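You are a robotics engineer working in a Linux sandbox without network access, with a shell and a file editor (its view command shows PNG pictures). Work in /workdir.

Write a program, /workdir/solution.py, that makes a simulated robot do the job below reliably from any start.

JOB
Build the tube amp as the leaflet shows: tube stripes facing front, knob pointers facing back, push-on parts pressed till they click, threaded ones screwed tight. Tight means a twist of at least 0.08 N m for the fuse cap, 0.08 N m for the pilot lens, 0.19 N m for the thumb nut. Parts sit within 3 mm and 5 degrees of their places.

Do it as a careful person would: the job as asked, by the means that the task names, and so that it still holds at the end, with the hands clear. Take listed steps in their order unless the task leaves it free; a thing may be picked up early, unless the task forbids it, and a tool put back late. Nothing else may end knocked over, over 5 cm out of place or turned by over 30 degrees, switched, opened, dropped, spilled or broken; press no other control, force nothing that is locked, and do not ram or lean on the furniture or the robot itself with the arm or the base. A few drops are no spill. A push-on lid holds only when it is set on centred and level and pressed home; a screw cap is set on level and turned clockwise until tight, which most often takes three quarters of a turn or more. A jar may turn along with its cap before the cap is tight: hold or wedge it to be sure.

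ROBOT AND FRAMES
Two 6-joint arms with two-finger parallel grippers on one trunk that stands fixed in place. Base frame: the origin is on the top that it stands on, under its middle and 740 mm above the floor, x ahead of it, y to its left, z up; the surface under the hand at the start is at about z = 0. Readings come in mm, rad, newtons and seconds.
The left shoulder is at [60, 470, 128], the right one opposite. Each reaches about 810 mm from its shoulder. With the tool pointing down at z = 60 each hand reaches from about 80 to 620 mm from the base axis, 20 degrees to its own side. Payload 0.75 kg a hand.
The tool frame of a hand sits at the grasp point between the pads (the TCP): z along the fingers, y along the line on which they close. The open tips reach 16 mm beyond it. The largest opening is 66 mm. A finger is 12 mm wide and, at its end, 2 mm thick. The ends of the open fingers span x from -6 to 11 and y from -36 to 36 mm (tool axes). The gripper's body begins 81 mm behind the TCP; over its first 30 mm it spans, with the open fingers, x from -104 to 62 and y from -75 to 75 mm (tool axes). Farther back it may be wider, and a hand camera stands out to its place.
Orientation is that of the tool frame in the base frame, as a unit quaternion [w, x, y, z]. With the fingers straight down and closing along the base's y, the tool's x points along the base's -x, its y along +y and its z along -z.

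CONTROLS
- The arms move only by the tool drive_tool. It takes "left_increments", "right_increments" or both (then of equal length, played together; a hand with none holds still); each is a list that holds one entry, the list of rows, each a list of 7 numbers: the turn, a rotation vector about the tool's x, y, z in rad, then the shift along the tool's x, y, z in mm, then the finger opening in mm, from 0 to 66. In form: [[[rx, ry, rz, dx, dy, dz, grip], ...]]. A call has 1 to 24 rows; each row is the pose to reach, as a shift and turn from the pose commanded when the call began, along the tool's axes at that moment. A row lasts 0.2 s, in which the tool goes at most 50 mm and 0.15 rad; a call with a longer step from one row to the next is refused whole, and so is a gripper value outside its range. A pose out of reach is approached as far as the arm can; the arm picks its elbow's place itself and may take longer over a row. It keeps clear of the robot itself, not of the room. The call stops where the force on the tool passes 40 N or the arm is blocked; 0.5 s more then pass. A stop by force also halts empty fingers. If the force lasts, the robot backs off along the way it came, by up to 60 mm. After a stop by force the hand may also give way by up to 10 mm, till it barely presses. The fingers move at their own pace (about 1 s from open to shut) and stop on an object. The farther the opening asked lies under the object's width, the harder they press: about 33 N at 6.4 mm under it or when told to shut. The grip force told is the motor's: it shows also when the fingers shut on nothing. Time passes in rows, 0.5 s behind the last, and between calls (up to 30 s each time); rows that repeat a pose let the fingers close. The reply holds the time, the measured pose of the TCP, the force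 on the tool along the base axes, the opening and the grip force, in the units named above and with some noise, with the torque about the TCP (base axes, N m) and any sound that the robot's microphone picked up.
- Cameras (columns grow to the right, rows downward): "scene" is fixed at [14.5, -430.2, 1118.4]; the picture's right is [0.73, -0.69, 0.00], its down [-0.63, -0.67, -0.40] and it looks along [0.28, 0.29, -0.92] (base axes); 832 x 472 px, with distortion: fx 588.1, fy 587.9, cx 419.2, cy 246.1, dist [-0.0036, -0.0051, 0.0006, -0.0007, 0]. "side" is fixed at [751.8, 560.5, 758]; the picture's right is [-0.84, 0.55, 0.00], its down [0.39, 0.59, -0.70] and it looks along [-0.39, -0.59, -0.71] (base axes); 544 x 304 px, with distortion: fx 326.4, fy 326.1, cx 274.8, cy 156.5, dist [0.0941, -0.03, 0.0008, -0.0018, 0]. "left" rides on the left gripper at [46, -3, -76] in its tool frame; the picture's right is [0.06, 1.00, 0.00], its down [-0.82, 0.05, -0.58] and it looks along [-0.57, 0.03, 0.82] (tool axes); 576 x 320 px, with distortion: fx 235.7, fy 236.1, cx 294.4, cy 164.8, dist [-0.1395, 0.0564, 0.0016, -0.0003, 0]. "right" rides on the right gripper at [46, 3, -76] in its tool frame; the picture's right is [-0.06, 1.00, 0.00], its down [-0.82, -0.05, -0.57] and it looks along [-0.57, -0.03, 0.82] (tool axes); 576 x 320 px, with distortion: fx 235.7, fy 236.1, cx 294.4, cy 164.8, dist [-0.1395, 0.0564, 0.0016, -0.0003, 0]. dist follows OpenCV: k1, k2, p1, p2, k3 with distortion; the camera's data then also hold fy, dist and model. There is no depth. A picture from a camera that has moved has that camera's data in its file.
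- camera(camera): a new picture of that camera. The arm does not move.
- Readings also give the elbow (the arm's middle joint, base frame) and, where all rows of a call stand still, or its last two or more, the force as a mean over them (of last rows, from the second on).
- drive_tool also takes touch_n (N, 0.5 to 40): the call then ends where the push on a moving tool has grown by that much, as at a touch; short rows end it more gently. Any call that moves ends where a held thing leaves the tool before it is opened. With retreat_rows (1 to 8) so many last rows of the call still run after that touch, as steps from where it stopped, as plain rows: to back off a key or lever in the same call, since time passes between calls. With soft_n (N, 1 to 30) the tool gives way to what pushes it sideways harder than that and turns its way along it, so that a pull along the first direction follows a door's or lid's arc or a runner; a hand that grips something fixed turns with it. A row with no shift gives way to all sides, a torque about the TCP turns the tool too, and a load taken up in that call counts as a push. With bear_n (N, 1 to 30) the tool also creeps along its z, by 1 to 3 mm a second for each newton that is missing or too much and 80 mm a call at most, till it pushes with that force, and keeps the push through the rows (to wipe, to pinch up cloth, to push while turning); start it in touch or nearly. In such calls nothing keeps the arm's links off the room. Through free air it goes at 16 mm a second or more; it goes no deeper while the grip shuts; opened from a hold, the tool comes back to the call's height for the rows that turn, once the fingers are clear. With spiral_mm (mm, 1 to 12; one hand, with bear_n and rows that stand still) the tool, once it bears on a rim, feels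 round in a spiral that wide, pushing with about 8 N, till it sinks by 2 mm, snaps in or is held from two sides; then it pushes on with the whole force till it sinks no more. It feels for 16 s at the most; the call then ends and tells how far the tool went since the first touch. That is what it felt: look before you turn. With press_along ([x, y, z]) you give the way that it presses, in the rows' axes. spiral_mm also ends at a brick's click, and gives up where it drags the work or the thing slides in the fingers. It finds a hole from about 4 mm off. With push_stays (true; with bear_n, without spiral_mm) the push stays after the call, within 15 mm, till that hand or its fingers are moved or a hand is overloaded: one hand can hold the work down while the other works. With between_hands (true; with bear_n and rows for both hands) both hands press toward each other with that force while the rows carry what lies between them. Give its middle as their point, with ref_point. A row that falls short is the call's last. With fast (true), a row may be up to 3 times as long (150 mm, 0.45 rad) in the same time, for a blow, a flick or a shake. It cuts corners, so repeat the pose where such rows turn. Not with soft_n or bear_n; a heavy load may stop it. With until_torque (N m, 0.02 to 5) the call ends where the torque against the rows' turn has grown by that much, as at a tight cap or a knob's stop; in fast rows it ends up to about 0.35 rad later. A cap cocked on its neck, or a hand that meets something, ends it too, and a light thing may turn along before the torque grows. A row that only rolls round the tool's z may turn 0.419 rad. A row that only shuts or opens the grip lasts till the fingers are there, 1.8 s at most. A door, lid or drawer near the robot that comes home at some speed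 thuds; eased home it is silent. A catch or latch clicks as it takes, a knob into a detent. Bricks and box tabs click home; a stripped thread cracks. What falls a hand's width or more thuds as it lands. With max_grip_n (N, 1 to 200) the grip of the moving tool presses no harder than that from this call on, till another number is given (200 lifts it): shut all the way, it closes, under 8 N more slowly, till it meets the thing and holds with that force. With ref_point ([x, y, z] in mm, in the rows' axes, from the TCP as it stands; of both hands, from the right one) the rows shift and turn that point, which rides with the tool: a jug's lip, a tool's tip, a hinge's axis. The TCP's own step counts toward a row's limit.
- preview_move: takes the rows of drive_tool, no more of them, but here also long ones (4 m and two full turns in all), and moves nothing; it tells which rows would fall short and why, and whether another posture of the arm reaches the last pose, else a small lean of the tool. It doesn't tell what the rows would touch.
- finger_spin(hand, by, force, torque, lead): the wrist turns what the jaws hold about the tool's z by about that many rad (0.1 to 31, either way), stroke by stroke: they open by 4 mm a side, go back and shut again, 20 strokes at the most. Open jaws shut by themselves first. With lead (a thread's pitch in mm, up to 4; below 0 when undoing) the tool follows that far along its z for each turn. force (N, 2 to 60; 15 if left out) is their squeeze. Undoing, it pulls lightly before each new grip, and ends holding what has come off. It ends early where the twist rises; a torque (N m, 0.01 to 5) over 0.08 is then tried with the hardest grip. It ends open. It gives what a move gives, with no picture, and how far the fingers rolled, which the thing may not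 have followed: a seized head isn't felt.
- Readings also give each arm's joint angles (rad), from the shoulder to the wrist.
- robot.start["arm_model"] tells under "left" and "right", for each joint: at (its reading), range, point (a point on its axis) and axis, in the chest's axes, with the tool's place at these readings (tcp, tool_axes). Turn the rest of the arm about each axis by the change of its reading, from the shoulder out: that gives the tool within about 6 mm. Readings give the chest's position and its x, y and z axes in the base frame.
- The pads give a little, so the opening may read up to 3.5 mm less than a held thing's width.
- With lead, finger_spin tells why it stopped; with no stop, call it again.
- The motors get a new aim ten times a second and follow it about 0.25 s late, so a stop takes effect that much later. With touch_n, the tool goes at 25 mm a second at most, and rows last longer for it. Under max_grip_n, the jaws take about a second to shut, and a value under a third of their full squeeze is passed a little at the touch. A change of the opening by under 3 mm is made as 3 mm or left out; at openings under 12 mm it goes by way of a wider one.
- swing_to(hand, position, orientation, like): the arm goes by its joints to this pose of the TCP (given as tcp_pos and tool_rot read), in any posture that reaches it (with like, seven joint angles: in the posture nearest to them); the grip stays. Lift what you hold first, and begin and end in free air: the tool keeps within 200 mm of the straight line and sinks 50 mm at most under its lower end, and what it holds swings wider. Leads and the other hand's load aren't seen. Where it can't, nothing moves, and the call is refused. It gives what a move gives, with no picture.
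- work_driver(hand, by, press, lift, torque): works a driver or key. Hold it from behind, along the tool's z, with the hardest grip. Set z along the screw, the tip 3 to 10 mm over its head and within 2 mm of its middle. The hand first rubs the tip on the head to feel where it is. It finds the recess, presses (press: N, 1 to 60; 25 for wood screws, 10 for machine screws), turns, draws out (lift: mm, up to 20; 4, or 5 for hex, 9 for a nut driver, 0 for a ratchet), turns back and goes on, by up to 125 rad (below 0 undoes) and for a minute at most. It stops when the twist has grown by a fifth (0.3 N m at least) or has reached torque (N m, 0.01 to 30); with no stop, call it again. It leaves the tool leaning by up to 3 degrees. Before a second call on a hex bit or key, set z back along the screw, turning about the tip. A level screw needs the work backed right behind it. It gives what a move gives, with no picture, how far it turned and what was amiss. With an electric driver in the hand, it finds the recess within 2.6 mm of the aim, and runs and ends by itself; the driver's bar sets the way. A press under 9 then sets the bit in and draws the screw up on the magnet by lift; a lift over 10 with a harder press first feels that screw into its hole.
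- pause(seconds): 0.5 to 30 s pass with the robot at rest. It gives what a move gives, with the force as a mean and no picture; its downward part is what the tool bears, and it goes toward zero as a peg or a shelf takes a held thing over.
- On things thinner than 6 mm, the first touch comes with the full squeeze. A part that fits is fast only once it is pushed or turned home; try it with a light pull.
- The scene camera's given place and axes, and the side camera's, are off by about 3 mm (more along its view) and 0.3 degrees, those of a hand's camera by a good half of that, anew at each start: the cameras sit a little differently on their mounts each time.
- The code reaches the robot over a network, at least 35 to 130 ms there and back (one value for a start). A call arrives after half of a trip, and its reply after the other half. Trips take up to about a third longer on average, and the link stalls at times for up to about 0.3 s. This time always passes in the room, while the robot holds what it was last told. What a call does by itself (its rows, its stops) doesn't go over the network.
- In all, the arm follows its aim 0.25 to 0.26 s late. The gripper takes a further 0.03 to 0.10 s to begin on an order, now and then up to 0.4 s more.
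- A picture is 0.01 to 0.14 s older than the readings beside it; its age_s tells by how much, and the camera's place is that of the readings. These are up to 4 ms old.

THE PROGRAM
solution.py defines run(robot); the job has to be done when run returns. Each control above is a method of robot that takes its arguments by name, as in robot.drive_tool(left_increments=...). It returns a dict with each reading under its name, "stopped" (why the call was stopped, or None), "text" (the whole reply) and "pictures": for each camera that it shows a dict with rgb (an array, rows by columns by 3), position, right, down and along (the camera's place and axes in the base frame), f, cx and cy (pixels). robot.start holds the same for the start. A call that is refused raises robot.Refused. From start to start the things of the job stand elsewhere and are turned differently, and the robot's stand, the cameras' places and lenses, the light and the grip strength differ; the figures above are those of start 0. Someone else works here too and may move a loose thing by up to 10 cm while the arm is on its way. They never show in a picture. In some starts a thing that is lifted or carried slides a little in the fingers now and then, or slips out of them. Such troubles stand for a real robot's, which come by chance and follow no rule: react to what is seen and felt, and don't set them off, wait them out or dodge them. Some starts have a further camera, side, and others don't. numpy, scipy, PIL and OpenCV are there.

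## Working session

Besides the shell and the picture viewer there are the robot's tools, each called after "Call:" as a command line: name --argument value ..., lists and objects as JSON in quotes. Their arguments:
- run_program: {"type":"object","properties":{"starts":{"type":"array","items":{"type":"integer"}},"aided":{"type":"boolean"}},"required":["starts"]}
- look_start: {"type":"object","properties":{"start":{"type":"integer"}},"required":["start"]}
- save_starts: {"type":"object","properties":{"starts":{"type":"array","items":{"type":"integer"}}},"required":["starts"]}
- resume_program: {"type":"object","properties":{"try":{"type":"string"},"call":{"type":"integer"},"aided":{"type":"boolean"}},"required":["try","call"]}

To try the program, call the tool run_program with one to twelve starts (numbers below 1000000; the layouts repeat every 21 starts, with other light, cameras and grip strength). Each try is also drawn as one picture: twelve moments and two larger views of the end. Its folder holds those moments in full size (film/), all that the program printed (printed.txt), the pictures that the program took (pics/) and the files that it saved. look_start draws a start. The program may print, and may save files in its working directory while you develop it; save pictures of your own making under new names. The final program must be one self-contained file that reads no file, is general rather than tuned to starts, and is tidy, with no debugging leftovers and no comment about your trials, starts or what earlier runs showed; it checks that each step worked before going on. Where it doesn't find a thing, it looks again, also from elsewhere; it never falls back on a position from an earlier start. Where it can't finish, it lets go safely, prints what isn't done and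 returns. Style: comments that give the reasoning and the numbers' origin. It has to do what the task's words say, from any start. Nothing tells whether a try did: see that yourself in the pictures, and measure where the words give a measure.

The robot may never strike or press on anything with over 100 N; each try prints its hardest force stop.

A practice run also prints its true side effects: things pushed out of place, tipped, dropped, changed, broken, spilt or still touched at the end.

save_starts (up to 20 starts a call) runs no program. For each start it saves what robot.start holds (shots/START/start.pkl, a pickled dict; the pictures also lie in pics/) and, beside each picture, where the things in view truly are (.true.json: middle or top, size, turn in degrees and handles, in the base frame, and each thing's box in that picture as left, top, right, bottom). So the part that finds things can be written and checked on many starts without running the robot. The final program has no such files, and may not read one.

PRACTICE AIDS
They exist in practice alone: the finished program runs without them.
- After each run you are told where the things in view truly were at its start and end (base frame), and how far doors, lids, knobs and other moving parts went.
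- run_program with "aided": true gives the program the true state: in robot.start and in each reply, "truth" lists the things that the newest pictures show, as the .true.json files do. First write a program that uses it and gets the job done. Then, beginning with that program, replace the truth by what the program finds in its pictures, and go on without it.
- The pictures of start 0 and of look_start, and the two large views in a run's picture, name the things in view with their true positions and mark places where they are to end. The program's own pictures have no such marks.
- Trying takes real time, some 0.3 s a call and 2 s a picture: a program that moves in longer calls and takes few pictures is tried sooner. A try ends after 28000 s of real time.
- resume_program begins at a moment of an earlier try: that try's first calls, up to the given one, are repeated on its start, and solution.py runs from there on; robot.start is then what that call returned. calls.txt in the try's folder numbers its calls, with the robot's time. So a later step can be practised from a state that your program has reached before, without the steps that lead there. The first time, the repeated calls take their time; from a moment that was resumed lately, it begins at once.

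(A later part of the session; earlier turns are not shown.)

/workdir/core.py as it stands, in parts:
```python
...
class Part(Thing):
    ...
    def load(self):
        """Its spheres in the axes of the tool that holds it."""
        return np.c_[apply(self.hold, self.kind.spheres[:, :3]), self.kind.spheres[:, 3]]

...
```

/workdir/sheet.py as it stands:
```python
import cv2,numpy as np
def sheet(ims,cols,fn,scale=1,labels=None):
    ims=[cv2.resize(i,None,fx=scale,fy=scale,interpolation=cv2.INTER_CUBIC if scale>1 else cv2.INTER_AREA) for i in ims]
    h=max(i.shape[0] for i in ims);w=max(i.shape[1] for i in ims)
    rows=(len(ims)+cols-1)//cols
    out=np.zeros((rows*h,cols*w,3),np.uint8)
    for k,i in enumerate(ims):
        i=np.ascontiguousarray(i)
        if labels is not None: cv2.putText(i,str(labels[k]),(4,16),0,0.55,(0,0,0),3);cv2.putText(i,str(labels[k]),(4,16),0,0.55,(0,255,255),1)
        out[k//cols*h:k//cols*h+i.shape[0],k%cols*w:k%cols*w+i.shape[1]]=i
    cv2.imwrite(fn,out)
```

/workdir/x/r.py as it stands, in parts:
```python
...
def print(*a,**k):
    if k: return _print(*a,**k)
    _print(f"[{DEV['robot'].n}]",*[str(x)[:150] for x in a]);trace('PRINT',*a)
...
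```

```bash
cd /workdir && cat x/dev.py x/r.py; cat tr.sh sm.sh; cat lv.py cv.py | head -80; ls runs | tail -12
```

```text
# ---- development wrapper: logs pictures, calls and state
import pickle,time,sys,os,json,traceback,builtins
np.set_printoptions(precision=1,suppress=True,linewidth=220)
LOG=[];MOT=[];SNAP=[];TR=open('trace.txt','w') if __name__!='core' else sys.stdout;DEV={}
TNAMES={'tube shield':'shield','filter capacitor':'capacitor','power tube':'power tube','rectifier tube':'rectifier','small tube':'small tube','amp knob':'knob','tube guard':'guard'}
def trace(*a): print(f"[{DEV['robot'].n}]",*a,file=TR,flush=True)
def things(r):
    t=r.get('truth');return t if isinstance(t,list) or t is None else t['things']
def extra(r):
    L=[l for l in r['text'].split('\n') if not l.startswith(('left_','right_','time','chest','truth','stops so')) and 'joints allow' not in l]
    return ' | '.join(l[:300].split('; the commanded')[0] for l in L if l.strip())
def stack(): return '>'.join(f.name for f in traceback.extract_stack() if f.filename==stack.__code__.co_filename and f.name not in('stack','call','run','wrapped','drive','follow','glide','<lambda>','run0','<module>','logged_look'))
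class Logged:
    def __init__(s,robot): s.r=robot;s.start=robot.start;s.n=0;s.last=robot.start;s.truth=things(robot.start);DEV['robot']=s
    def __getattr__(s,name):
        f=getattr(s.r,name)
        if name=='Refused': return f
        def call(**kw):
            r=f(**kw);s.n+=1;s.truth=things(r) or s.truth
            if name!='camera':
                s.last=r;h='left' if 'left_increments' in kw else 'right';o={k:(np.round(v,2).tolist() if isinstance(v,list) else v) for k,v in kw.items() if 'increments' not in k}
                a=DEV['cell'].arms[h=='right'] if 'cell' in DEV else None;rows=kw.get(h+'_increments',[[]])[0]
                q=r[h+'_tool_rot'];MOT.append(dict(n=s.n,h=h,rows=rows,o=o,name=name,r={k:r[k] for k in r if k.startswith(h) or k in('stopped','time')},tag=stack(),text=extra(r)))
                q=r[h+'_tool_rot'];R=Rotation.from_quat([*q[1:],q[0]]).as_matrix();T=a.tool_at(solve_joints(a.shoulder,pose(r[h+'_tcp_pos'],R))) if a else np.eye(4)
                if a and a.__dict__.get('errors') is not None and DEV['cell'].chassis.frame is not None: T=inv(DEV['cell'].chassis.frame)@T
                trace('   ',h[0],'>'.join(stack().split('>')[-2:]),len(rows),o or '',f"t{r['time']:.0f} p{place_of(T)} w{r[h+'_width']} F{np.array(r[h+'_ft_force'])} Tz{np.dot(r[h+'_wrist_torque'],R[:,2]):.2f}/{r[h+'_wrist_torque'][2]:.2f}",extra(r))
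            return r
        return call
def state(c):
    j=DEV.get('job');S=j.seats if j else []
    return dict(call=DEV['robot'].n,arms=[{k:np.copy(getattr(a,k)) for k in('errors','doubt','friction','opening','command')} for a in c.arms],
      stands=[(s.frame,s.doubt) for s in(c.chassis,*c.boards,c.leaflet)],unseen=bool(c.unseen),mistakes=[(k.name,p) for k,p in c.mistakes],fast=[s.fast for s in S],
      parts=[dict(kind=p.kind.name,frame=p.frame,doubt=p.doubt.copy(),hold=p.hold,seat=S.index(p.seat) if p.seat else None,marked=isinstance(p.shape,Marked),sure=p.sure) for p in c.parts])
def restore(j,st):
    c=j.cell
    for a,d in zip(c.arms,st['arms']):
        for k in('errors','doubt','friction','opening'): v=d[k];setattr(a,k,v if v.ndim else float(v))
        a.command=a.joints+a.friction-SAG
    for s,(f,d) in zip((c.chassis,*c.boards,c.leaflet),st['stands']): s.frame,s.doubt=f,d
    c.parts=[];c.unseen=[]
    for s,f in zip(j.seats,st.get('fast',[])): s.fast=f
    for d in st['parts']:
        p=Part(KINDS[d['kind']],d['frame']);p.doubt=d['doubt'];p.sure=d.get('sure',d['seat'] is not None);c.parts.append(p)
        if d['marked']: p.shape=Marked(p.kind.shape)
        if d['seat'] is not None: p.seat=j.seats[d['seat']];p.seat.part=p
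    c.mistakes=[(KINDS[k],p) for k,p in st.get('mistakes',[])]
def begin(robot,resume=None):
    """resume=(try folder, call): the state saved at that call"""
    robot=Logged(robot)
    if resume:
        now=robot.start;robot.start=pickle.load(open(f"/workdir/shots/{int(resume[0].split('start')[1])%21}/start.pkl",'rb'))
        d=pickle.load(open(f'/workdir/runs/{resume[0]}/log.pkl','rb'));robot.start=dict(robot.start,**d['start']);robot.n=resume[1]
    j=Job(robot)
    if resume:
        r=robot.pause(seconds=0.5)
        for a in j.cell.arms: a.note(r)
        restore(j,[s for s in d['log']+d['snap'] if s['call']==resume[1]][-1]);SNAP.extend(s for s in d['snap'] if s['call']<=resume[1])
    return j
def snap(j): SNAP.append(state(j.cell));dump()
_jinit=Job.__init__
def _j(j,robot): _jinit(j,robot);DEV['job']=j
Job.__init__=_j
def where(p,s):
    f=inv(s.frame)@p.frame;return f"rel{place_of(f)} tilt{np.degrees(angle_between(axis_of(f),Z)):.1f} yaw{np.degrees(yaw_of(f)):.0f}"
def wrap_method(cls,name,after):
    f=getattr(cls,name)
    def wrapped(self,*a,**k):
        try: r=f(self,*a,**k)
        except Trouble as e: trace(name.upper(),'TROUBLE',e);raise
        try: trace(name.upper(),after(self,r,*a,**k))
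        except Exception as e: trace('devbug',repr(e))
        return r
    setattr(cls,name,wrapped)
def tilt_of(T): return round(np.degrees(angle_between(axis_of(T),-Z)))
wrap_method(Cell,'inspect',lambda c,r,p:f"{'' if r else 'TROUBLE the '}{describe(p)} {truth_of(p)}")
wrap_method(Cell,'examine',lambda c,r,p,v:f"{p.kind.name} v{len(v)} {[round(100*x) for x in r]}")
wrap_method(Planner,'plan',lambda s,m,p,seat:f"{p.kind.name} {m.arm.side} cost {m.cost:.1f} tilt {tilt_of(p.frame@m.grasp)}/{tilt_of(m.seat.frame@m.spin@m.grasp)} at {apply(m.grasp,[[PAD,0,7.5]])[0]} to {'seat' if m.seat is seat else place_of(m.seat.frame)} stroke {m.stroke:.1f}")
wrap_method(Planner,'plan_stroke',lambda s,m,p:f"{m.arm.side} cost {m.cost:.1f} tilt {tilt_of(m.grasp)} stroke {m.stroke:.1f}")
wrap_method(Fitter,'sight',lambda s,r,p,v,*a:f"{r} {getattr(p,'share',0) or 0:.2f} moved {getattr(p,'moved',0)} {where(p,p.seat) if p.seat else ''} {truth_of(p)}")
_refine=Thing.refine
def _r(t,*a,**k):
    f=t.frame;t.share=_refine(t,*a,**k);d=twist_between(f,t.frame);t.moved=np.r_[np.degrees(d[:3]),d[3:]];return t.share
Thing.refine=_r
_look=Cell.look
def logged_look(c,arm):
    v=_look(c,arm);LOG.append(dict(state(c),side=arm.side,frame=v.frame,vdoubt=v.doubt,joints=v.joints,tracked=v.tracked,width=arm.width,tool=arm.tool,tag=stack(),truth=DEV['robot'].truth))
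    trace('  look',arm.side[0],'tracked' if v.tracked else '');return v
Cell.look=logged_look
_init=Cell.__init__
def _i(c,robot): _init(c,robot);DEV['cell']=c
Cell.__init__=_i
def truth_of(p,frame=None):
    c=DEV['cell'];T=DEV['robot'].truth
    if not T: return ''
    DEV['tc']=tc=([t for t in T if t['name']=='amp chassis'] or [DEV.get('tc')])[0]
    if tc is None: return ''
    g=c.chassis.frame@inv(shift(*tc['centre'][:2])@turn(Z,rad(tc['yaw']))@shift(0,1));f=inv(g)@(p.frame if frame is None else frame)
    mid=apply(f,[[0,0,p.kind.height/2]])[0];ts=sorted([t for t in T if TNAMES.get(t['name'])==p.kind.name],key=lambda t:norm(mid-t['centre']))
    if not ts or norm(mid-ts[0]['centre'])>60: return ''
    t=ts[0];return f"TRUE-est {t['centre']-mid} tilt {t['tilt']}/{np.degrees(angle_between(axis_of(f),Z)):.0f}"+(f" yaw {np.degrees(wrap(rad(t['yaw'])-yaw_of(f))):.0f}" if p.kind.marked or not p.kind.round else '')
def describe(p): return f"{p.kind.name}@{p.core.round()} ax{(axis_of(p.frame)*100).round()}"
def dump(): pickle.dump(dict(log=LOG,mot=MOT,snap=SNAP,start={k:x if k!='pictures' else {n:{a:b for a,b in p.items() if a!='rgb'} for n,p in x.items()} for k,x in DEV['robot'].start.items()}),open('log.pkl','wb'))
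def held(arm):
    p=arm.part;f=arm.tool@p.hold;return f
def rel(f,s): f=inv(s.frame)@f;return f"rel{place_of(f)} tilt{np.degrees(angle_between(axis_of(f),Z)):.1f} yaw{np.degrees(yaw_of(f)):.0f}"
wrap_method(Fitter,'set_in',lambda s,r,p,m:rel(held(m.arm),m.seat))
wrap_method(Fitter,'press',lambda s,r,a,*k:f"{r} "+(rel(held(a),a.part.seat) if a.part else ''))
wrap_method(Fitter,'stroke',lambda s,r,a,p,*k:f"{r} "+rel(held(a),p.seat))
wrap_method(Planner,'plan_push',lambda s,r,p:f"{describe(p)} {r[0].side} tilt {tilt_of(r[1])} at {place_of(r[1])} push {r[2]}")
wrap_method(Planner,'plan_press',lambda s,r,p,o:f"{r[0].side} tilt {tilt_of(r[1])}")
_fill=Job.fill
def _f(j,s):
    i=j.seats.index(s);trace('SEAT',i,s.kind.name)
    try: _fill(j,s)
    except Trouble as e: trace('FILL TROUBLE',e);raise
    DONE.append(f"{i}@{DEV['robot'].n}");snap(j)
Job.fill=_f;DONE=[]
_print=print
def print(*a,**k):
    if k: return _print(*a,**k)
    _print(f"[{DEV['robot'].n}]",*[str(x)[:150] for x in a]);trace('PRINT',*a)
wrap_method(Job,'check_seated',lambda j,r,s,a:f"{r and round(r,1)} {where(s.part,s)} {truth_of(s.part)}")
wrap_method(Cell,'find_parts',lambda c,r,*a:'missing '+str([k.name for k in KINDS.values() if c.missing(k)])+' '+' '.join(describe(p) for p in r if len(r)<4 or p.kind.count==1))
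def run(robot):
    j=begin(robot,RESUME);c=j.cell;t0=time.process_time();w0=time.time()
    try:
        if not RESUME: j.persist(c.get_to_know,j.empty_hands);snap(j);DONE.append(f"known@{DEV['robot'].n}")
        for i in TODO or range(19):
            s=j.seats[i];c.ear.clicks=0;j.planner.snags=[]
            if not s.fast and not j.persist(lambda:j.fill(s),lambda:j.recover(s)) and not s.filled: raise Trouble('seat %d'%i)
            j.empty_hands()
    except Trouble as e: print('GAVE UP',e)
    except Exception as e: _print('CRASH',repr(e),[(f.name,f.lineno) for f in traceback.extract_tb(e.__traceback__)][-4:])
    try: j.withdraw()
    except Exception as e: _print('withdraw',repr(e))
    dump();_print(DONE[-1:],len(DONE),f'cpu {time.process_time()-t0:.0f} wall {time.time()-w0:.0f}');trace('DONE',*DONE)
#!/bin/bash
# tr.sh run from to  : trace lines between calls
awk -v a=$2 -v b=$3 '{n=substr($1,2)+0; if(n>=a&&n<=b)print}' runs/$1/trace.txt | sed 's/ \+/ /g; s/\[ /[/g; s/stopped in row/STOP/; s/(right hand)//; s/(left hand)//; s/(the readings are from after the stop)//' | cut -c1-${4:-190}
#!/bin/bash
# sm.sh run pattern [width]
grep -E "$2" runs/$1/trace.txt | sed 's/ \+/ /g; s/\[ /[/g; s/stopped in row/STOP/; s/(right hand)//; s/(left hand)//; s/(the readings are from after the stop)//; s/{.bear_n[^}]*}//; s/the \(left\|right\) tool went since the first touch/went/; s/{.until_torque.: /{/; s/{.max_grip_n.: /{g/' | cut -c1-${3:-170}
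# lv.py run call [call...] : pictures of looks with the model drawn in
import sys,json,pickle,os
from dv import *
from sheet import sheet
from PIL import Image
def looks(run):
    d=pickle.load(open(f'runs/{run}/log.pkl','rb'));fs=[f for f in sorted(glob.glob(f'runs/{run}/pics/*.json'),key=lambda f:int(os.path.basename(f).split('_')[0])) if ('left' in f or 'right' in f) and '/000_' not in f and 'true' not in f]
    assert len(fs)>=len(d['log']),(len(fs),len(d['log']))
    for l,f in zip(d['log'],fs[len(fs)-len(d["log"]):]): l['file']=f
    return {l['call']:l for l in d['log']}
def view_of(l):
    pic=json.load(open(l['file']));pic['rgb']=np.array(Image.open(l['file'][:-4]+'png').convert('RGB'));v=View(pic,l['side']);a=l['arms'][l['side']=='right']
    v.frame=l['frame'];v.doubt=l['vdoubt'];v.rgb=pic['rgb'];v.block_fingers(inv(l['frame'])@l['tool'],l['width']);return v
def parts_of(l):
    out=[]
    for d in l['parts']:
        p=Part(KINDS[d['kind']],d['frame']);p.doubt=d['doubt'];p.hold=d['hold'];p.seat=d['seat'];out.append(p)
        if d['marked']: p.shape=Marked(p.kind.shape)
    return out
def draw(l,k=2,half=None,over=True):
    v=view_of(l);im=canvas(v,k);P=parts_of(l)
    if over:
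        for p in P:
            if norm(p.core-v.eye)<330: e,_=p.shape.marks(apply(inv(p.frame),[v.eye])[0]);mark(im,v,apply(p.frame,e[:,:3]),(0,255,0),k,r=0 if k<3 else 1)
        f=l['stands'][0][0];mark(im,v,apply(f,CHASSIS.edges[:,:3]),(0,255,255),k,r=0)
    if half: im=crop(im,v,l['tool'][:3,3]+10*l['tool'][:3,2] if not isinstance(half,tuple) else half[1],half if not isinstance(half,tuple) else half[0],k)
    return im
if __name__=='__main__':
    L=looks(sys.argv[1]);half=int(sys.argv[2]);cs=[int(a) for a in sys.argv[3:]];k=3 if half and half<70 else 2 if half else 1
    sheet([draw(L[c],k if half else 2,half) for c in cs],min(len(cs),4 if half else 2),'v/a.png',1 if half else .7,[str(c) for c in cs])
# cv.py run half x y z calls... : crops round a point, each raw and with overlay
from lv import *
def crops(run,half,p,cs,k=4):
    L=looks(run);ims=[];names=[]
    cs=[c for c in L if cs[0]<=c<=cs[1]] if len(cs)==2 else cs
    nxt={c:min([d for d in L if d>cs[-1]] or [cs[-1]]) for c in cs}
    for c in cs:
        l=dict(L[c]);l['parts']=L[nxt[c]]['parts'];ims.append(draw(l,k,(half,np.array(p,float)),over=False));names.append(f'{run[9:]} {c}')
    return ims,names
if __name__=='__main__':
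    ims=[];names=[]
    for a in sys.argv[2:]:
        run,p,cs=a.split(':');i,n=crops(run,int(sys.argv[1]),eval(p),eval(cs));ims+=i;names+=n
    sheet(ims,min(len(ims),5),'v/a.png',1,names)
035_start122
035_start123
035_start124
035_start125
036_start130
036_start133
036_start134
036_start137
036_start141
036_start142
036_start143
036_start144
```

```bash
cd /workdir && ./tr.sh 036_start144 125 232 175 | grep -v "look [lr]" | head -120
```

```text
[125] r look_from_best>travel 15 t310 p[38.2 130.8 157.5] w65.9 F[-5.5 -7. 0. ] Tz0.02/-0.19 
[127] r look_from_best>travel 20 t315 p[204.5 194.7 392.9] w65.9 F[1.8 1. -4.5] Tz-0.02/0.03 
[128] r look_from_best>travel 20 t320 p[431.2 179. 393.2] w65.9 F[5.2 -0.4 -0.2] Tz-0.02/-0.04 
[129] r look_from_best>travel 20 t325 p[596.7 53.1 440.9] w65.9 F[1.6 0.1 -4.5] Tz0.02/-0.16 
[130] r look_from_best>travel 14 t328 p[582.9 20. 173.5] w65.9 F[-0.5 -1.3 3.1] Tz-0.01/0.07 
[132] r park>travel 20 t333 p[488.2 -99.3 290.8] w65.9 F[4.7 -3.5 4.8] Tz-0.01/-0.01 
[133] r park>travel 4 t334 p[481.4 -121.4 303.4] w65.9 F[4.2 -4. 4.3] Tz0.00/0.00 
[133] FIND_PARTS missing [] guard@[352. -473. 27.] ax[-0. 4. 100.] rectifier@[307. 307. 65.] ax[2. -0. 100.] pilot lens@[444. -393. 27.] ax[-27. 10. 96.] fuse cap@[374. -413. 
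[134] r look_from_best>travel 14 t368 p[329.8 123.9 62.9] w65.9 F[-7.2 -0.7 1.3] Tz-0.05/0.13 
[136] r look_from_best>travel 16 t372 p[292.1 137.1 83.3] w65.9 F[-8.5 -4.8 -0.4] Tz0.02/0.04 
[137] EXAMINE pilot lens v2 [153, 20, 100]
[137] EXAMINE fuse cap v2 [87, 1, 100]
[137] INSPECT pilot lens@[445. -393. 25.] ax[-0. 0. 100.] 
[137] SEAT 0 fuse cap
[138] r look_from_best>travel 13 t377 p[339.6 68.5 61. ] w65.9 F[1.7 1.3 3.4] Tz0.00/0.03 
[140] r look_from_best>travel 20 t382 p[299.8 31.5 92.7] w65.9 F[7.1 6.3 -1.8] Tz0.04/-0.14 
[141] r look_from_best>travel 3 t383 p[290.8 28.2 98.4] w65.9 F[7.7 5.3 -1.3] Tz0.05/-0.17 
[142] EXAMINE fuse cap v2 [142, 13, 100]
[142] INSPECT fuse cap@[374. -413. 20.] ax[7. -100. 0.] 
[142] PLAN fuse cap right cost 3.2 tilt 45/45 at [-1.8 0.2 29.8] to seat stroke 1.6
[143] r grip>travel 20 t389 p[321.7 7.9 101. ] w34.0 F[-6.9 -2.7 -1.3] Tz0.00/0.06 
[144] r grip>travel 20 t394 p[327.8 0.5 82.9] w34.0 F[-7.5 -0.3 -1.5] Tz-0.04/0.03 
[145] r grip>travel 20 t398 p[330.6 27.3 88.5] w34.0 F[-6. 0.6 0.6] Tz-0.04/0.06 
[146] r grip>travel 14 t402 p[344.6 53.9 58.2] w34.0 F[2.3 -0.4 3.9] Tz0.05/0.09 
[147] SIGHT True 0.89 moved [0.6 0. 0.4 0.1 -0.1 0.4] 
[148] r grip>move_to 1 t403 p[344.2 54.7 49.9] w34.0 F[1.6 -1.1 4. ] Tz0.00/0.13 
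[149] r grip>move_to 5 t405 p[342.1 56.1 28.8] w34.2 F[-1.7 -2.1 13.6] Tz0.23/0.12 
[150] r grip>settle 2 t406 p[342.2 56.2 28.5] w34.2 F[2.3 -0.9 21.6] Tz0.44/0.13 
[151] r grip>settle 2 t407 p[342.2 56.1 28.3] w33.8 F[0.9 -2. 25.8] Tz0.59/0.11 
[152] r grip>settle 2 t408 p[342.1 56.2 28.3] w34.2 F[2.4 -1.2 29. ] Tz0.76/-0.03 
[153] r grip>settle 2 t409 p[342.2 56. 28.1] w34.0 F[3.3 2.9 32.7] Tz0.93/-0.19 
[154] r grip>set_fingers 1 t410 p[341.7 52.8 28.3] w29.6 F[0.1 0.5 0.4] Tz0.05/-0.12 STOP 1 : the force on the tool passed its limit at 48 N 
[155] r open_and_rise>set_fingers 1 t411 p[341.7 52.9 28.3] w37.6 F[-0.6 1. 0.4] Tz0.04/-0.14 
[156] r open_and_rise>move_to 4 t412 p[342.5 54.9 60.1] w37.6 F[0. -0.6 -6.9] Tz0.00/-0.15 
[156] FILL TROUBLE the fingers missed the fuse cap
[156] PRINT Trouble: the fingers missed the fuse cap.
[157] r park>travel 19 t417 p[482.3 -123.1 304.3] w37.6 F[2.3 1.3 -4.1] Tz0.02/-0.02 
[158] SEAT 0 fuse cap
[159] r look_from_best>travel 20 t424 p[341.1 23.3 66.7] w37.6 F[0.6 -1.7 4.7] Tz-0.04/0.12 
[161] r look_from_best>travel 20 t429 p[312.6 22.5 66. ] w37.6 F[-6.6 -4. -1.2] Tz0.06/0.00 
[162] r look_from_best>travel 6 t430 p[300.9 35.2 64.9] w37.6 F[-5.9 -5.1 0. ] Tz0.09/0.01 
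[163] EXAMINE fuse cap v2 [51, 2, 100]
[164] r look_from_best>travel 16 t435 p[315.2 53.8 55.8] w37.6 F[-9.8 -1.6 0.5] Tz-0.03/0.03 
[165] EXAMINE fuse cap v3 [65, 1, 100]
[165] INSPECT TROUBLE the fuse cap@[333. -396. 21.] ax[-68. 41. -60.] 
[165] FILL TROUBLE the fuse cap is not where it seemed to be
[165] PRINT Trouble: the fuse cap is not where it seemed to be.
[166] r park>travel 20 t441 p[459.1 -26.8 245.1] w37.6 F[7.8 -1.3 1.8] Tz-0.01/0.00 
[167] r park>travel 11 t444 p[481.1 -121.3 305.4] w37.6 F[5.2 -2.2 3.8] Tz-0.03/0.03 
[169] r look_from_best>travel 17 t450 p[425.8 -24.5 173.3] w37.6 F[0.9 -0.3 4.3] Tz0.02/0.13 
[171] r look_from_best>travel 15 t453 p[400.3 25.6 161.5] w37.6 F[-8. 1.9 -2. ] Tz0.05/-0.10 
[173] r look_from_best>travel 20 t458 p[282.3 70.1 194.8] w37.6 F[4.5 3.1 -1.7] Tz0.00/-0.12 
[174] r look_from_best>travel 3 t459 p[261.8 74.7 205.7] w37.6 F[3.2 2.8 -1.7] Tz0.02/-0.15 
[176] r look_from_best>travel 12 t462 p[189. 19. 165.7] w37.6 F[5.6 6.6 0.9] Tz0.08/-0.19 
[178] r look_from_best>travel 17 t467 p[364.6 -51.9 219.5] w37.6 F[1.6 0.5 -4.7] Tz-0.01/0.09 
[179] FIND_PARTS missing [] fuse cap@[262. -329. 13.] ax[-24. 40. -89.]
[180] r look_from_best>travel 9 t473 p[232.9 -76.1 57.1] w37.6 F[1. -0.8 4.1] Tz-0.00/-0.11 
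[182] r look_from_best>travel 20 t478 p[301.6 -75.5 90.3] w37.6 F[0.5 1.2 3.1] Tz0.01/-0.07 
[183] r look_from_best>travel 5 t480 p[311.4 -48.3 59.1] w37.6 F[1.6 -0.1 4.7] Tz0.03/0.11 
[184] EXAMINE fuse cap v2 [85, 1, 100]
[185] r look_from_best>travel 20 t486 p[254.1 -49.3 96.7] w37.6 F[0.9 0. -5.7] Tz0.05/-0.05 
[186] r look_from_best>travel 5 t487 p[237.8 -44. 66.7] w37.6 F[0. -0.7 4. ] Tz-0.06/0.02 
[187] EXAMINE fuse cap v3 [90, 0, 100]
[188] r look_from_best>travel 20 t493 p[280.2 -10. 89.3] w37.6 F[1.5 0.3 3.3] Tz-0.03/0.12 
[189] r look_from_best>travel 2 t494 p[282.3 -10.7 65.7] w37.6 F[1.1 0.8 3.1] Tz0.00/0.04 
[190] EXAMINE fuse cap v4 [92, 6, 100]
[191] r look_from_best>travel 20 t500 p[249.3 -93.6 113.3] w37.6 F[3.2 7.2 1.3] Tz0.05/-0.13 
[192] r look_from_best>travel 3 t502 p[245.6 -94.5 68.1] w37.6 F[0.2 -0.8 4.7] Tz-0.02/-0.09 
[193] EXAMINE fuse cap v5 [92, 9, 100]
[193] INSPECT TROUBLE the fuse cap@[262. -329. 15.] ax[2. -0. -100.] 
[193] FIND_PARTS missing [] fuse cap@[392. -351. 22.] ax[-91. -40. 5.]
[194] r look_from_best>travel 9 t509 p[276.7 50.2 65. ] w37.6 F[-7.2 -2.5 1.3] Tz-0.05/-0.05 
[196] r look_from_best>travel 20 t514 p[281.1 80.1 80.3] w37.6 F[-8.4 -2.1 -1.5] Tz0.00/0.02 
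[197] r look_from_best>travel 12 t517 p[273.2 97. 63.6] w37.6 F[-9.2 -2. 0.5] Tz-0.04/0.04 
[198] EXAMINE fuse cap v2 [131, 22, 100]
[198] INSPECT fuse cap@[393. -351. 20.] ax[-92. -40. -0.] 
[198] SEAT 0 fuse cap
[199] r look_from_best>travel 7 t520 p[260.9 93.9 66.8] w37.6 F[1.7 0.4 3.7] Tz0.04/-0.05 
[201] r look_from_best>travel 20 t525 p[280.6 61.8 77.1] w37.6 F[7.6 4.6 -1. ] Tz0.03/-0.11 
[202] r look_from_best>travel 6 t527 p[272.3 41.2 71.6] w37.6 F[6.9 4.4 -2.3] Tz0.05/-0.13 
[203] EXAMINE fuse cap v2 [135, 16, 100]
[203] INSPECT fuse cap@[392. -351. 20.] ax[-92. -40. -0.] 
[203] PLAN fuse cap right cost 5.0 tilt 31/60 at [-2.1 0.6 29.2] to seat stroke 1.0
[204] r grip>travel 20 t533 p[276.9 38.7 73.6] w34.6 F[1.2 0.9 -5.9] Tz-0.06/0.05 
[205] r grip>travel 20 t537 p[276.2 61. 101.5] w34.6 F[2.8 1. -3.9] Tz-0.09/0.16 
[206] r grip>travel 4 t539 p[278.9 67.6 61.1] w34.6 F[0.7 -0.8 4.1] Tz-0.03/0.13 
[207] SIGHT True 0.82 moved [-0.7 1.3 -0.3 -0. -0.4 0.7] 
[208] r grip>move_to 1 t540 p[277.5 66.2 53.6] w34.6 F[0.8 -1.2 4.3] Tz0.01/0.08 
[209] r grip>move_to 5 t542 p[276.6 71.5 37.9] w34.6 F[-3.3 -4.3 17. ] Tz0.07/0.20 
[210] r grip>settle 2 t543 p[276.7 69.8 36.7] w35.3 F[-9.9 -5.5 27. ] Tz0.25/-0.06 
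[211] r grip>settle 2 t544 p[276.3 70.5 37.3] w34.9 F[-2.1 -3.1 5. ] Tz0.02/0.19 STOP 2 : the force on the tool passed its limit at 40 N 
[211] FILL TROUBLE the right arm was stopped: STOP 2 : the force on the tool passed its limit at 40 N ; the commanded pose is now the measured one
[211] PRINT Trouble: the right arm was stopped: STOP 2 : the force on the tool passed its limit at 40 N ; the commanded pose is now the measured one.
[212] r park>travel 20 t549 p[401. 21. 204.8] w34.6 F[1.2 -0.3 -4.7] Tz0.05/-0.12 
[213] r park>travel 12 t552 p[481.4 -122.8 304.1] w34.6 F[2.4 -0.3 -3.7] Tz-0.02/0.02 
[214] SEAT 0 fuse cap
[215] r look_from_best>travel 16 t558 p[284.7 49.5 56.1] w34.6 F[0.1 -1.8 4.8] Tz0.01/0.02 
[217] r look_from_best>travel 20 t563 p[270.9 113.2 73.5] w34.6 F[-10.8 -2.8 0.2] Tz0.00/-0.03 
[218] EXAMINE fuse cap v2 [130, 16, 100]
[218] INSPECT fuse cap@[393. -351. 20.] ax[-92. -40. -0.] 
[218] PLAN fuse cap right cost 5.1 tilt 61/30 at [-1.2 0.3 30.2] to [446.7 -337.8 8.6] stroke 0.0
[219] r grip>travel 20 t569 p[135.9 92.9 193.5] w34.6 F[8.8 2.1 -2.1] Tz0.02/0.17 
[220] r grip>travel 18 t573 p[277.2 66.6 54. ] w34.6 F[1. 1.2 6. ] Tz-0.07/0.03 
[221] SIGHT True 0.82 moved [1.5 -3.2 -0.4 0.5 -0.2 2.2] 
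[222] r grip>move_to 1 t574 p[277.8 67.1 47. ] w34.6 F[1.6 -0.6 6. ] Tz-0.02/-0.03 
[223] r grip>move_to 4 t576 p[274.6 70.4 37.7] w34.9 F[-1.2 -0.3 16.9] Tz0.21/-0.02 
[224] r grip>settle 2 t577 p[277.5 71.7 35.4] w35.1 F[-2.7 -2. 24.7] Tz0.30/0.06 
[225] r grip>settle 2 t578 p[277.3 71.7 35.2] w34.9 F[-4. -3.4 30.9] Tz0.56/-0.05 
[226] r grip>settle 2 t579 p[277.4 71.8 35. ] w35.1 F[-3. -3.4 39. ] Tz0.80/-0.13 
[227] r grip>settle 2 t580 p[278.1 73.1 35.8] w34.6 F[0.3 -1.8 -1. ] Tz0.03/0.10 STOP 2 : the force on the tool passed its limit at 53 N 
[227] FILL TROUBLE the right arm was stopped: STOP 2 : the force on the tool passed its limit at 53 N ; the commanded pose is now the measured one
[227] PRINT Trouble: the right arm was stopped: STOP 2 : the force on the tool passed its limit at 53 N ; the commanded pose is now the measured one.
[228] r park>travel 20 t584 p[348.1 -21.1 249.4] w34.6 F[2.2 0.8 -4.7] Tz-0.03/-0.10 
[229] r park>travel 13 t588 p[481.8 -122.6 303.8] w34.6 F[2.2 0.1 -4.6] Tz-0.05/0.05 
[230] SEAT 0 fuse cap
[231] r look_from_best>travel 13 t593 p[280.9 47.8 63.7] w34.6 F[0.1 -1. 5.5] Tz0.04/-0.05 
```

```bash
cd /workdir && python3 lv.py 036_start144 90 139 142 147 207 221 218
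```

```text
(no output)
```

View /workdir/v/a.png

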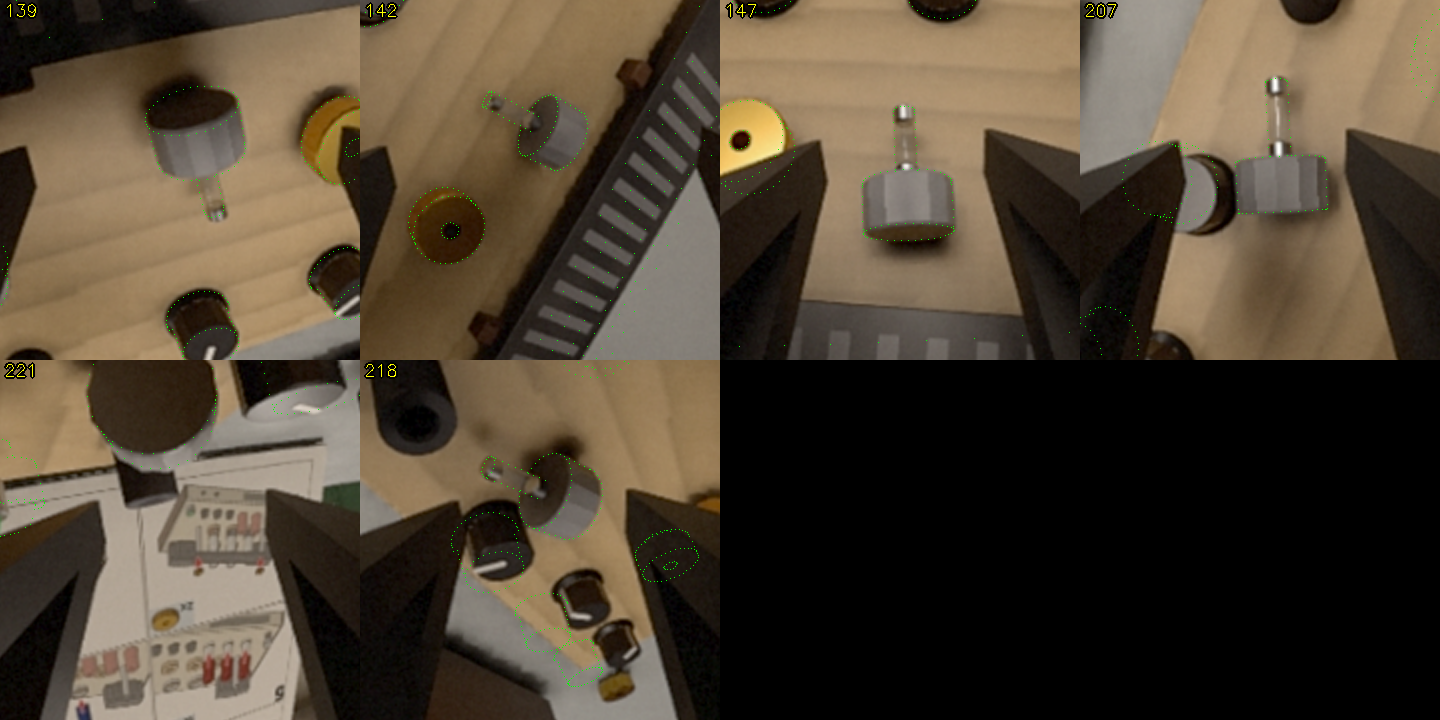

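```bash
cd /workdir && cat > t80.py <<'EOF'
import pickle,glob,numpy as np,collections
rows=[]
for f in sorted(glob.glob('runs/03[3-6]_*/log.pkl')):
    M=pickle.load(open(f,'rb'))['mot'];run=f.split('/')[1]
    for i,m in enumerate(M):
        if m['tag'].endswith('settle') and not M[i-1]['tag'].endswith('settle'):
            j=i
            while j+1<len(M) and M[j+1]['tag']==m['tag']: j+=1
            h=m['h'];F=[M[k]['r'][h+'_ft_force'][2] for k in range(i-1,j+1) if M[k]['h']==h]
            who=m['tag'].split('>')[-2]
            rows.append((who,run,m['n'],np.round(F).tolist()))
        elif m['tag'].endswith('grip>move_to') and M[i+1]['tag'].endswith('set_fingers'):
            rows.append(('grip',run,m['n'],[round(m['r'][m['h']+'_ft_force'][2])]))
for who in set(r[0] for r in rows):
    R=[r for r in rows if r[0]==who];mx=np.array([max(r[3]) for r in R])
    print(who,len(R),np.percentile(mx,[50,90,97,99,100]))
    for r in R:
        if max(r[3])>12: print('   ',r[1:])
EOF
python3 t80.py; ./sm.sh 036_start144 "INSPECT.*guard|EXAMINE guard|INSPECT.*knob"
```

```text
lower 347 [ 4.    5.    6.    7.54 11.  ]
grip 1058 [ 4.    6.    6.29  8.   39.  ]
    ('036_start144', 150, [14.0, 22.0, 26.0, 29.0, 33.0])
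    ('036_start144', 210, [17.0, 27.0, 5.0])
    ('036_start144', 224, [17.0, 25.0, 31.0, 39.0, -1.0])
    ('036_start144', 668, [8.0, 9.0, 19.0, 17.0, 18.0])
push_free 6 [4. 5. 5. 5. 5.]
press_on_top 1 [4. 4. 4. 4. 4.]
set_in 113 [ 4.    5.    6.    7.88 17.  ]
    ('033_start9', 950, [8.0, 8.0, 17.0, 8.0, 2.0])
[417] INSPECT knob@[325. -332. 18.] ax[0. 0. 100.] TRUE-est [-1.8 -0.1 0.5] tilt 0/0 yaw 0
[445] INSPECT TROUBLE the knob@[265. -286. 15.] ax[-8. 77. 63.] TRUE-est [-1.8 -41.1 3.5] tilt 0/51 yaw 125
[462] INSPECT knob@[265. -329. 18.] ax[0. 0. 100.] TRUE-est [-2.2 0.2 0.6] tilt 0/0 yaw 1
[466] INSPECT knob@[265. -329. 18.] ax[0. -0. 100.] TRUE-est [-2. 0. 0.6] tilt 0/0 yaw -1
[501] INSPECT knob@[389. -320. 18.] ax[0. 0. 100.] TRUE-est [-1.6 0.1 0.6] tilt 0/0 yaw -0
[1070] EXAMINE guard v2 [154, 58, 100]
[1070] INSPECT guard@[340. -462. 27.] ax[0. -0. 100.] TRUE-est [10.1 -0.5 0.6] tilt 0/0 yaw -0
```

```bash
cd /workdir && cat t79.py; python3 t79.py 2>&1 | tail -30; ./tr.sh 036_start144 660 676 170 | grep -v "look [lr]"
```

```text
import re,glob,collections
R=collections.defaultdict(list)
for f in sorted(glob.glob('runs/03[3-9]*/trace.txt')):
    ex=None
    for l in open(f):
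        m=re.search(r'EXAMINE (.*) v(\d) \[(.*)\]',l)
        if m: ex=m
        m=re.search(r'\[(\d+)\] INSPECT (knob|power tube|rectifier)@.*ax\[ *(\S+) +(\S+) +(\S+)\.\].*yaw (\S+)',l)
        if m and ex: R[m[2]].append((int(ex[3].split(',')[2]),int(ex[2]),int(m[6]),f[6:-10].replace('start',''),m[1]))
for k,v in R.items():
    print(k,len(v),' '.join(f"{s}v{n}:{y}"+(f"({r},{c})" if abs(y)>2 else '') for s,n,y,r,c in sorted(v) if k!='knob' or abs(y)>1 or s<70))
knob 58 79v2:-2 81v2:2
power tube 44 0v5:-129(33_10,695) 0v5:-68(33_5,695) 0v5:-61(36_130,848) 0v5:-59(36_142,897) 1v5:-72(35_118,728) 3v5:-119(33_9,786) 16v5:-65(35_123,1094) 24v5:-69(35_119,886) 31v5:-68(36_144,939) 52v4:-14(36_130,879) 64v5:-3(36_142,858) 65v5:1 66v5:0 67v2:-1 67v2:1 67v5:-2 68v2:-2 68v2:0 68v4:-1 68v5:0 69v2:-2 69v2:0 69v4:2 69v5:-1 70v2:0 70v2:0 70v2:0 70v2:0 70v2:1 70v3:-2 70v3:-1 70v3:1 71v2:-1 71v2:0 71v2:0 71v3:0 71v3:3(35_105,672) 71v4:1 72v2:-2 72v2:-1 72v2:0 72v2:1 73v2:0 73v4:0
rectifier 21 8v5:-75(35_117,816) 23v5:-84(33_9,883) 49v4:-2 61v4:0 66v4:-1 67v2:1 68v3:-2 68v4:0 69v2:1 69v3:-1 70v2:0 70v2:2 71v2:-1 71v2:0 71v3:0 71v4:-1 71v4:-1 72v2:-1 72v2:0 75v4:0 79v2:0
[661] l look_from_best>travel 20 t1483 p[-365.4 139.2 109. ] w38.6 F[-7.5 6.3 -0.4] Tz-0.02/-0.03 
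[662] l look_from_best>travel 5 t1485 p[-346.3 141.2 82.3] w38.6 F[2. -1.5 3.5] Tz0.01/0.10 
[663] EXAMINE shield v2 [142, 12, 100]
[663] INSPECT shield@[445. 324. 23.] ax[10. -99. 0.] TRUE-est [0.3 0.1 -0.4] tilt 90/90
[663] PLAN shield left cost 5.9 tilt 30/0 at [-2.2 1.2 50. ] to [64.5 198.8 14.8] stroke 0.0
[664] l grip>travel 20 t1494 p[-382.1 131.9 60.3] w38.6 F[14.2 -5.4 -1.1] Tz-0.02/-0.07 
[665] SIGHT True 0.63 moved [10.1 0.9 -6.2 2.6 -3.3 4.2] TRUE-est [0.2 -1.4 -0.8] tilt 90/90
[666] l grip>move_to 1 t1496 p[-382.2 131.9 59.8] w38.6 F[14.4 -5.5 -1.2] Tz-0.04/-0.07 
[667] l grip>move_to 5 t1497 p[-382.2 131.9 38.6] w38.9 F[-0.1 0.7 7.6] Tz-0.07/-0.01 
[668] l grip>settle 2 t1498 p[-383.9 134.4 37. ] w39.1 F[-8.3 5.1 9. ] Tz0.05/-0.01 
[669] l grip>settle 2 t1499 p[-384.8 135. 36.8] w39.1 F[11.7 1.7 19.4] Tz0.09/-0.21 
[670] l grip>settle 2 t1500 p[-383.9 133.5 33.2] w38.0 F[8. 3.7 16.9] Tz-0.01/-0.09 
[671] l grip>settle 2 t1501 p[-383.9 133.4 33.1] w38.0 F[6. 3.5 17.6] Tz-0.15/0.12 
[672] l grip>set_fingers 1 t1502 p[-382.1 131.8 31.1] w28.3 F[5.4 3.3 15.3] Tz-0.05/0.06 
[673] l pick>move_to 4 t1504 p[-375.1 125.4 38.5] w28.3 F[-4.2 1.6 -3.3] Tz0.01/0.02 
[674] l set_in>travel 20 t1508 p[-220.3 -181.4 142.6] w28.3 F[4.1 -9.5 1. ] Tz0.04/-0.05 
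[675] l set_in>travel 6 t1510 p[-231.7 -231.1 44.6] w28.3 F[0.7 -0.8 5.3] Tz-0.02/0.02 
[676] SIGHT True 0.91 moved [-1.2 -0.7 0.4 2.3 -3.4 -1.8] TRUE-est [0.2 0.2 1. ] tilt 89/89
```

```bash
cd /workdir && ./sm.sh 036_start130 "DONE|power|SEAT 1[3-6]" 230 | tail -32
```

```text
[791] SEAT 13 power tube
[801] EXAMINE power tube v2 [141, 27, 7]
[803] EXAMINE power tube v3 [141, 37, 3]
[805] EXAMINE power tube v4 [143, 41, 10]
[808] EXAMINE power tube v5 [144, 43, 66]
[808] INSPECT power tube@[289. 187. 70.] ax[-0. -0. 100.] TRUE-est [-2.6 -0.4 -0.2] tilt 0/0 yaw -0
[808] PLAN power tube left cost 0.2 tilt 15/15 at [-0.6 -0.1 60.4] to seat stroke 0.5
[830] SEAT 14 power tube
[837] EXAMINE power tube v2 [142, 29, 0]
[840] EXAMINE power tube v3 [147, 41, 0]
[844] EXAMINE power tube v4 [140, 38, 4]
[848] EXAMINE power tube v5 [137, 41, 0]
[848] INSPECT power tube@[291. 249. 69.] ax[-0. 0. 100.] TRUE-est [-3.1 -0.3 0.5] tilt 0/0 yaw -61
[848] PLAN power tube left cost 4.5 tilt 0/0 at [0. -0. 46.5] to [291.8 247.5 7.7] stroke 0.0
[873] EXAMINE power tube v2 [139, 30, 35]
[876] EXAMINE power tube v3 [147, 33, 44]
[879] EXAMINE power tube v4 [146, 35, 52]
[879] INSPECT power tube@[290. 249. 70.] ax[-0. -0. 100.] TRUE-est [-2.7 0.1 -0. ] tilt 0/0 yaw -14
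[879] PLAN power tube left cost 1.0 tilt 30/30 at [-0.4 -1.2 72.2] to seat stroke 0.0
[904] SEAT 15 rectifier
[958] SEAT 16 guard
[1250] DONE known@135 0@255 1@379 2@404 3@441 4@479 5@508 6@535 7@560 8@589 9@624 10@733 11@765 12@791 13@830 14@904 15@958 16@986 17@1104 18@1249
```

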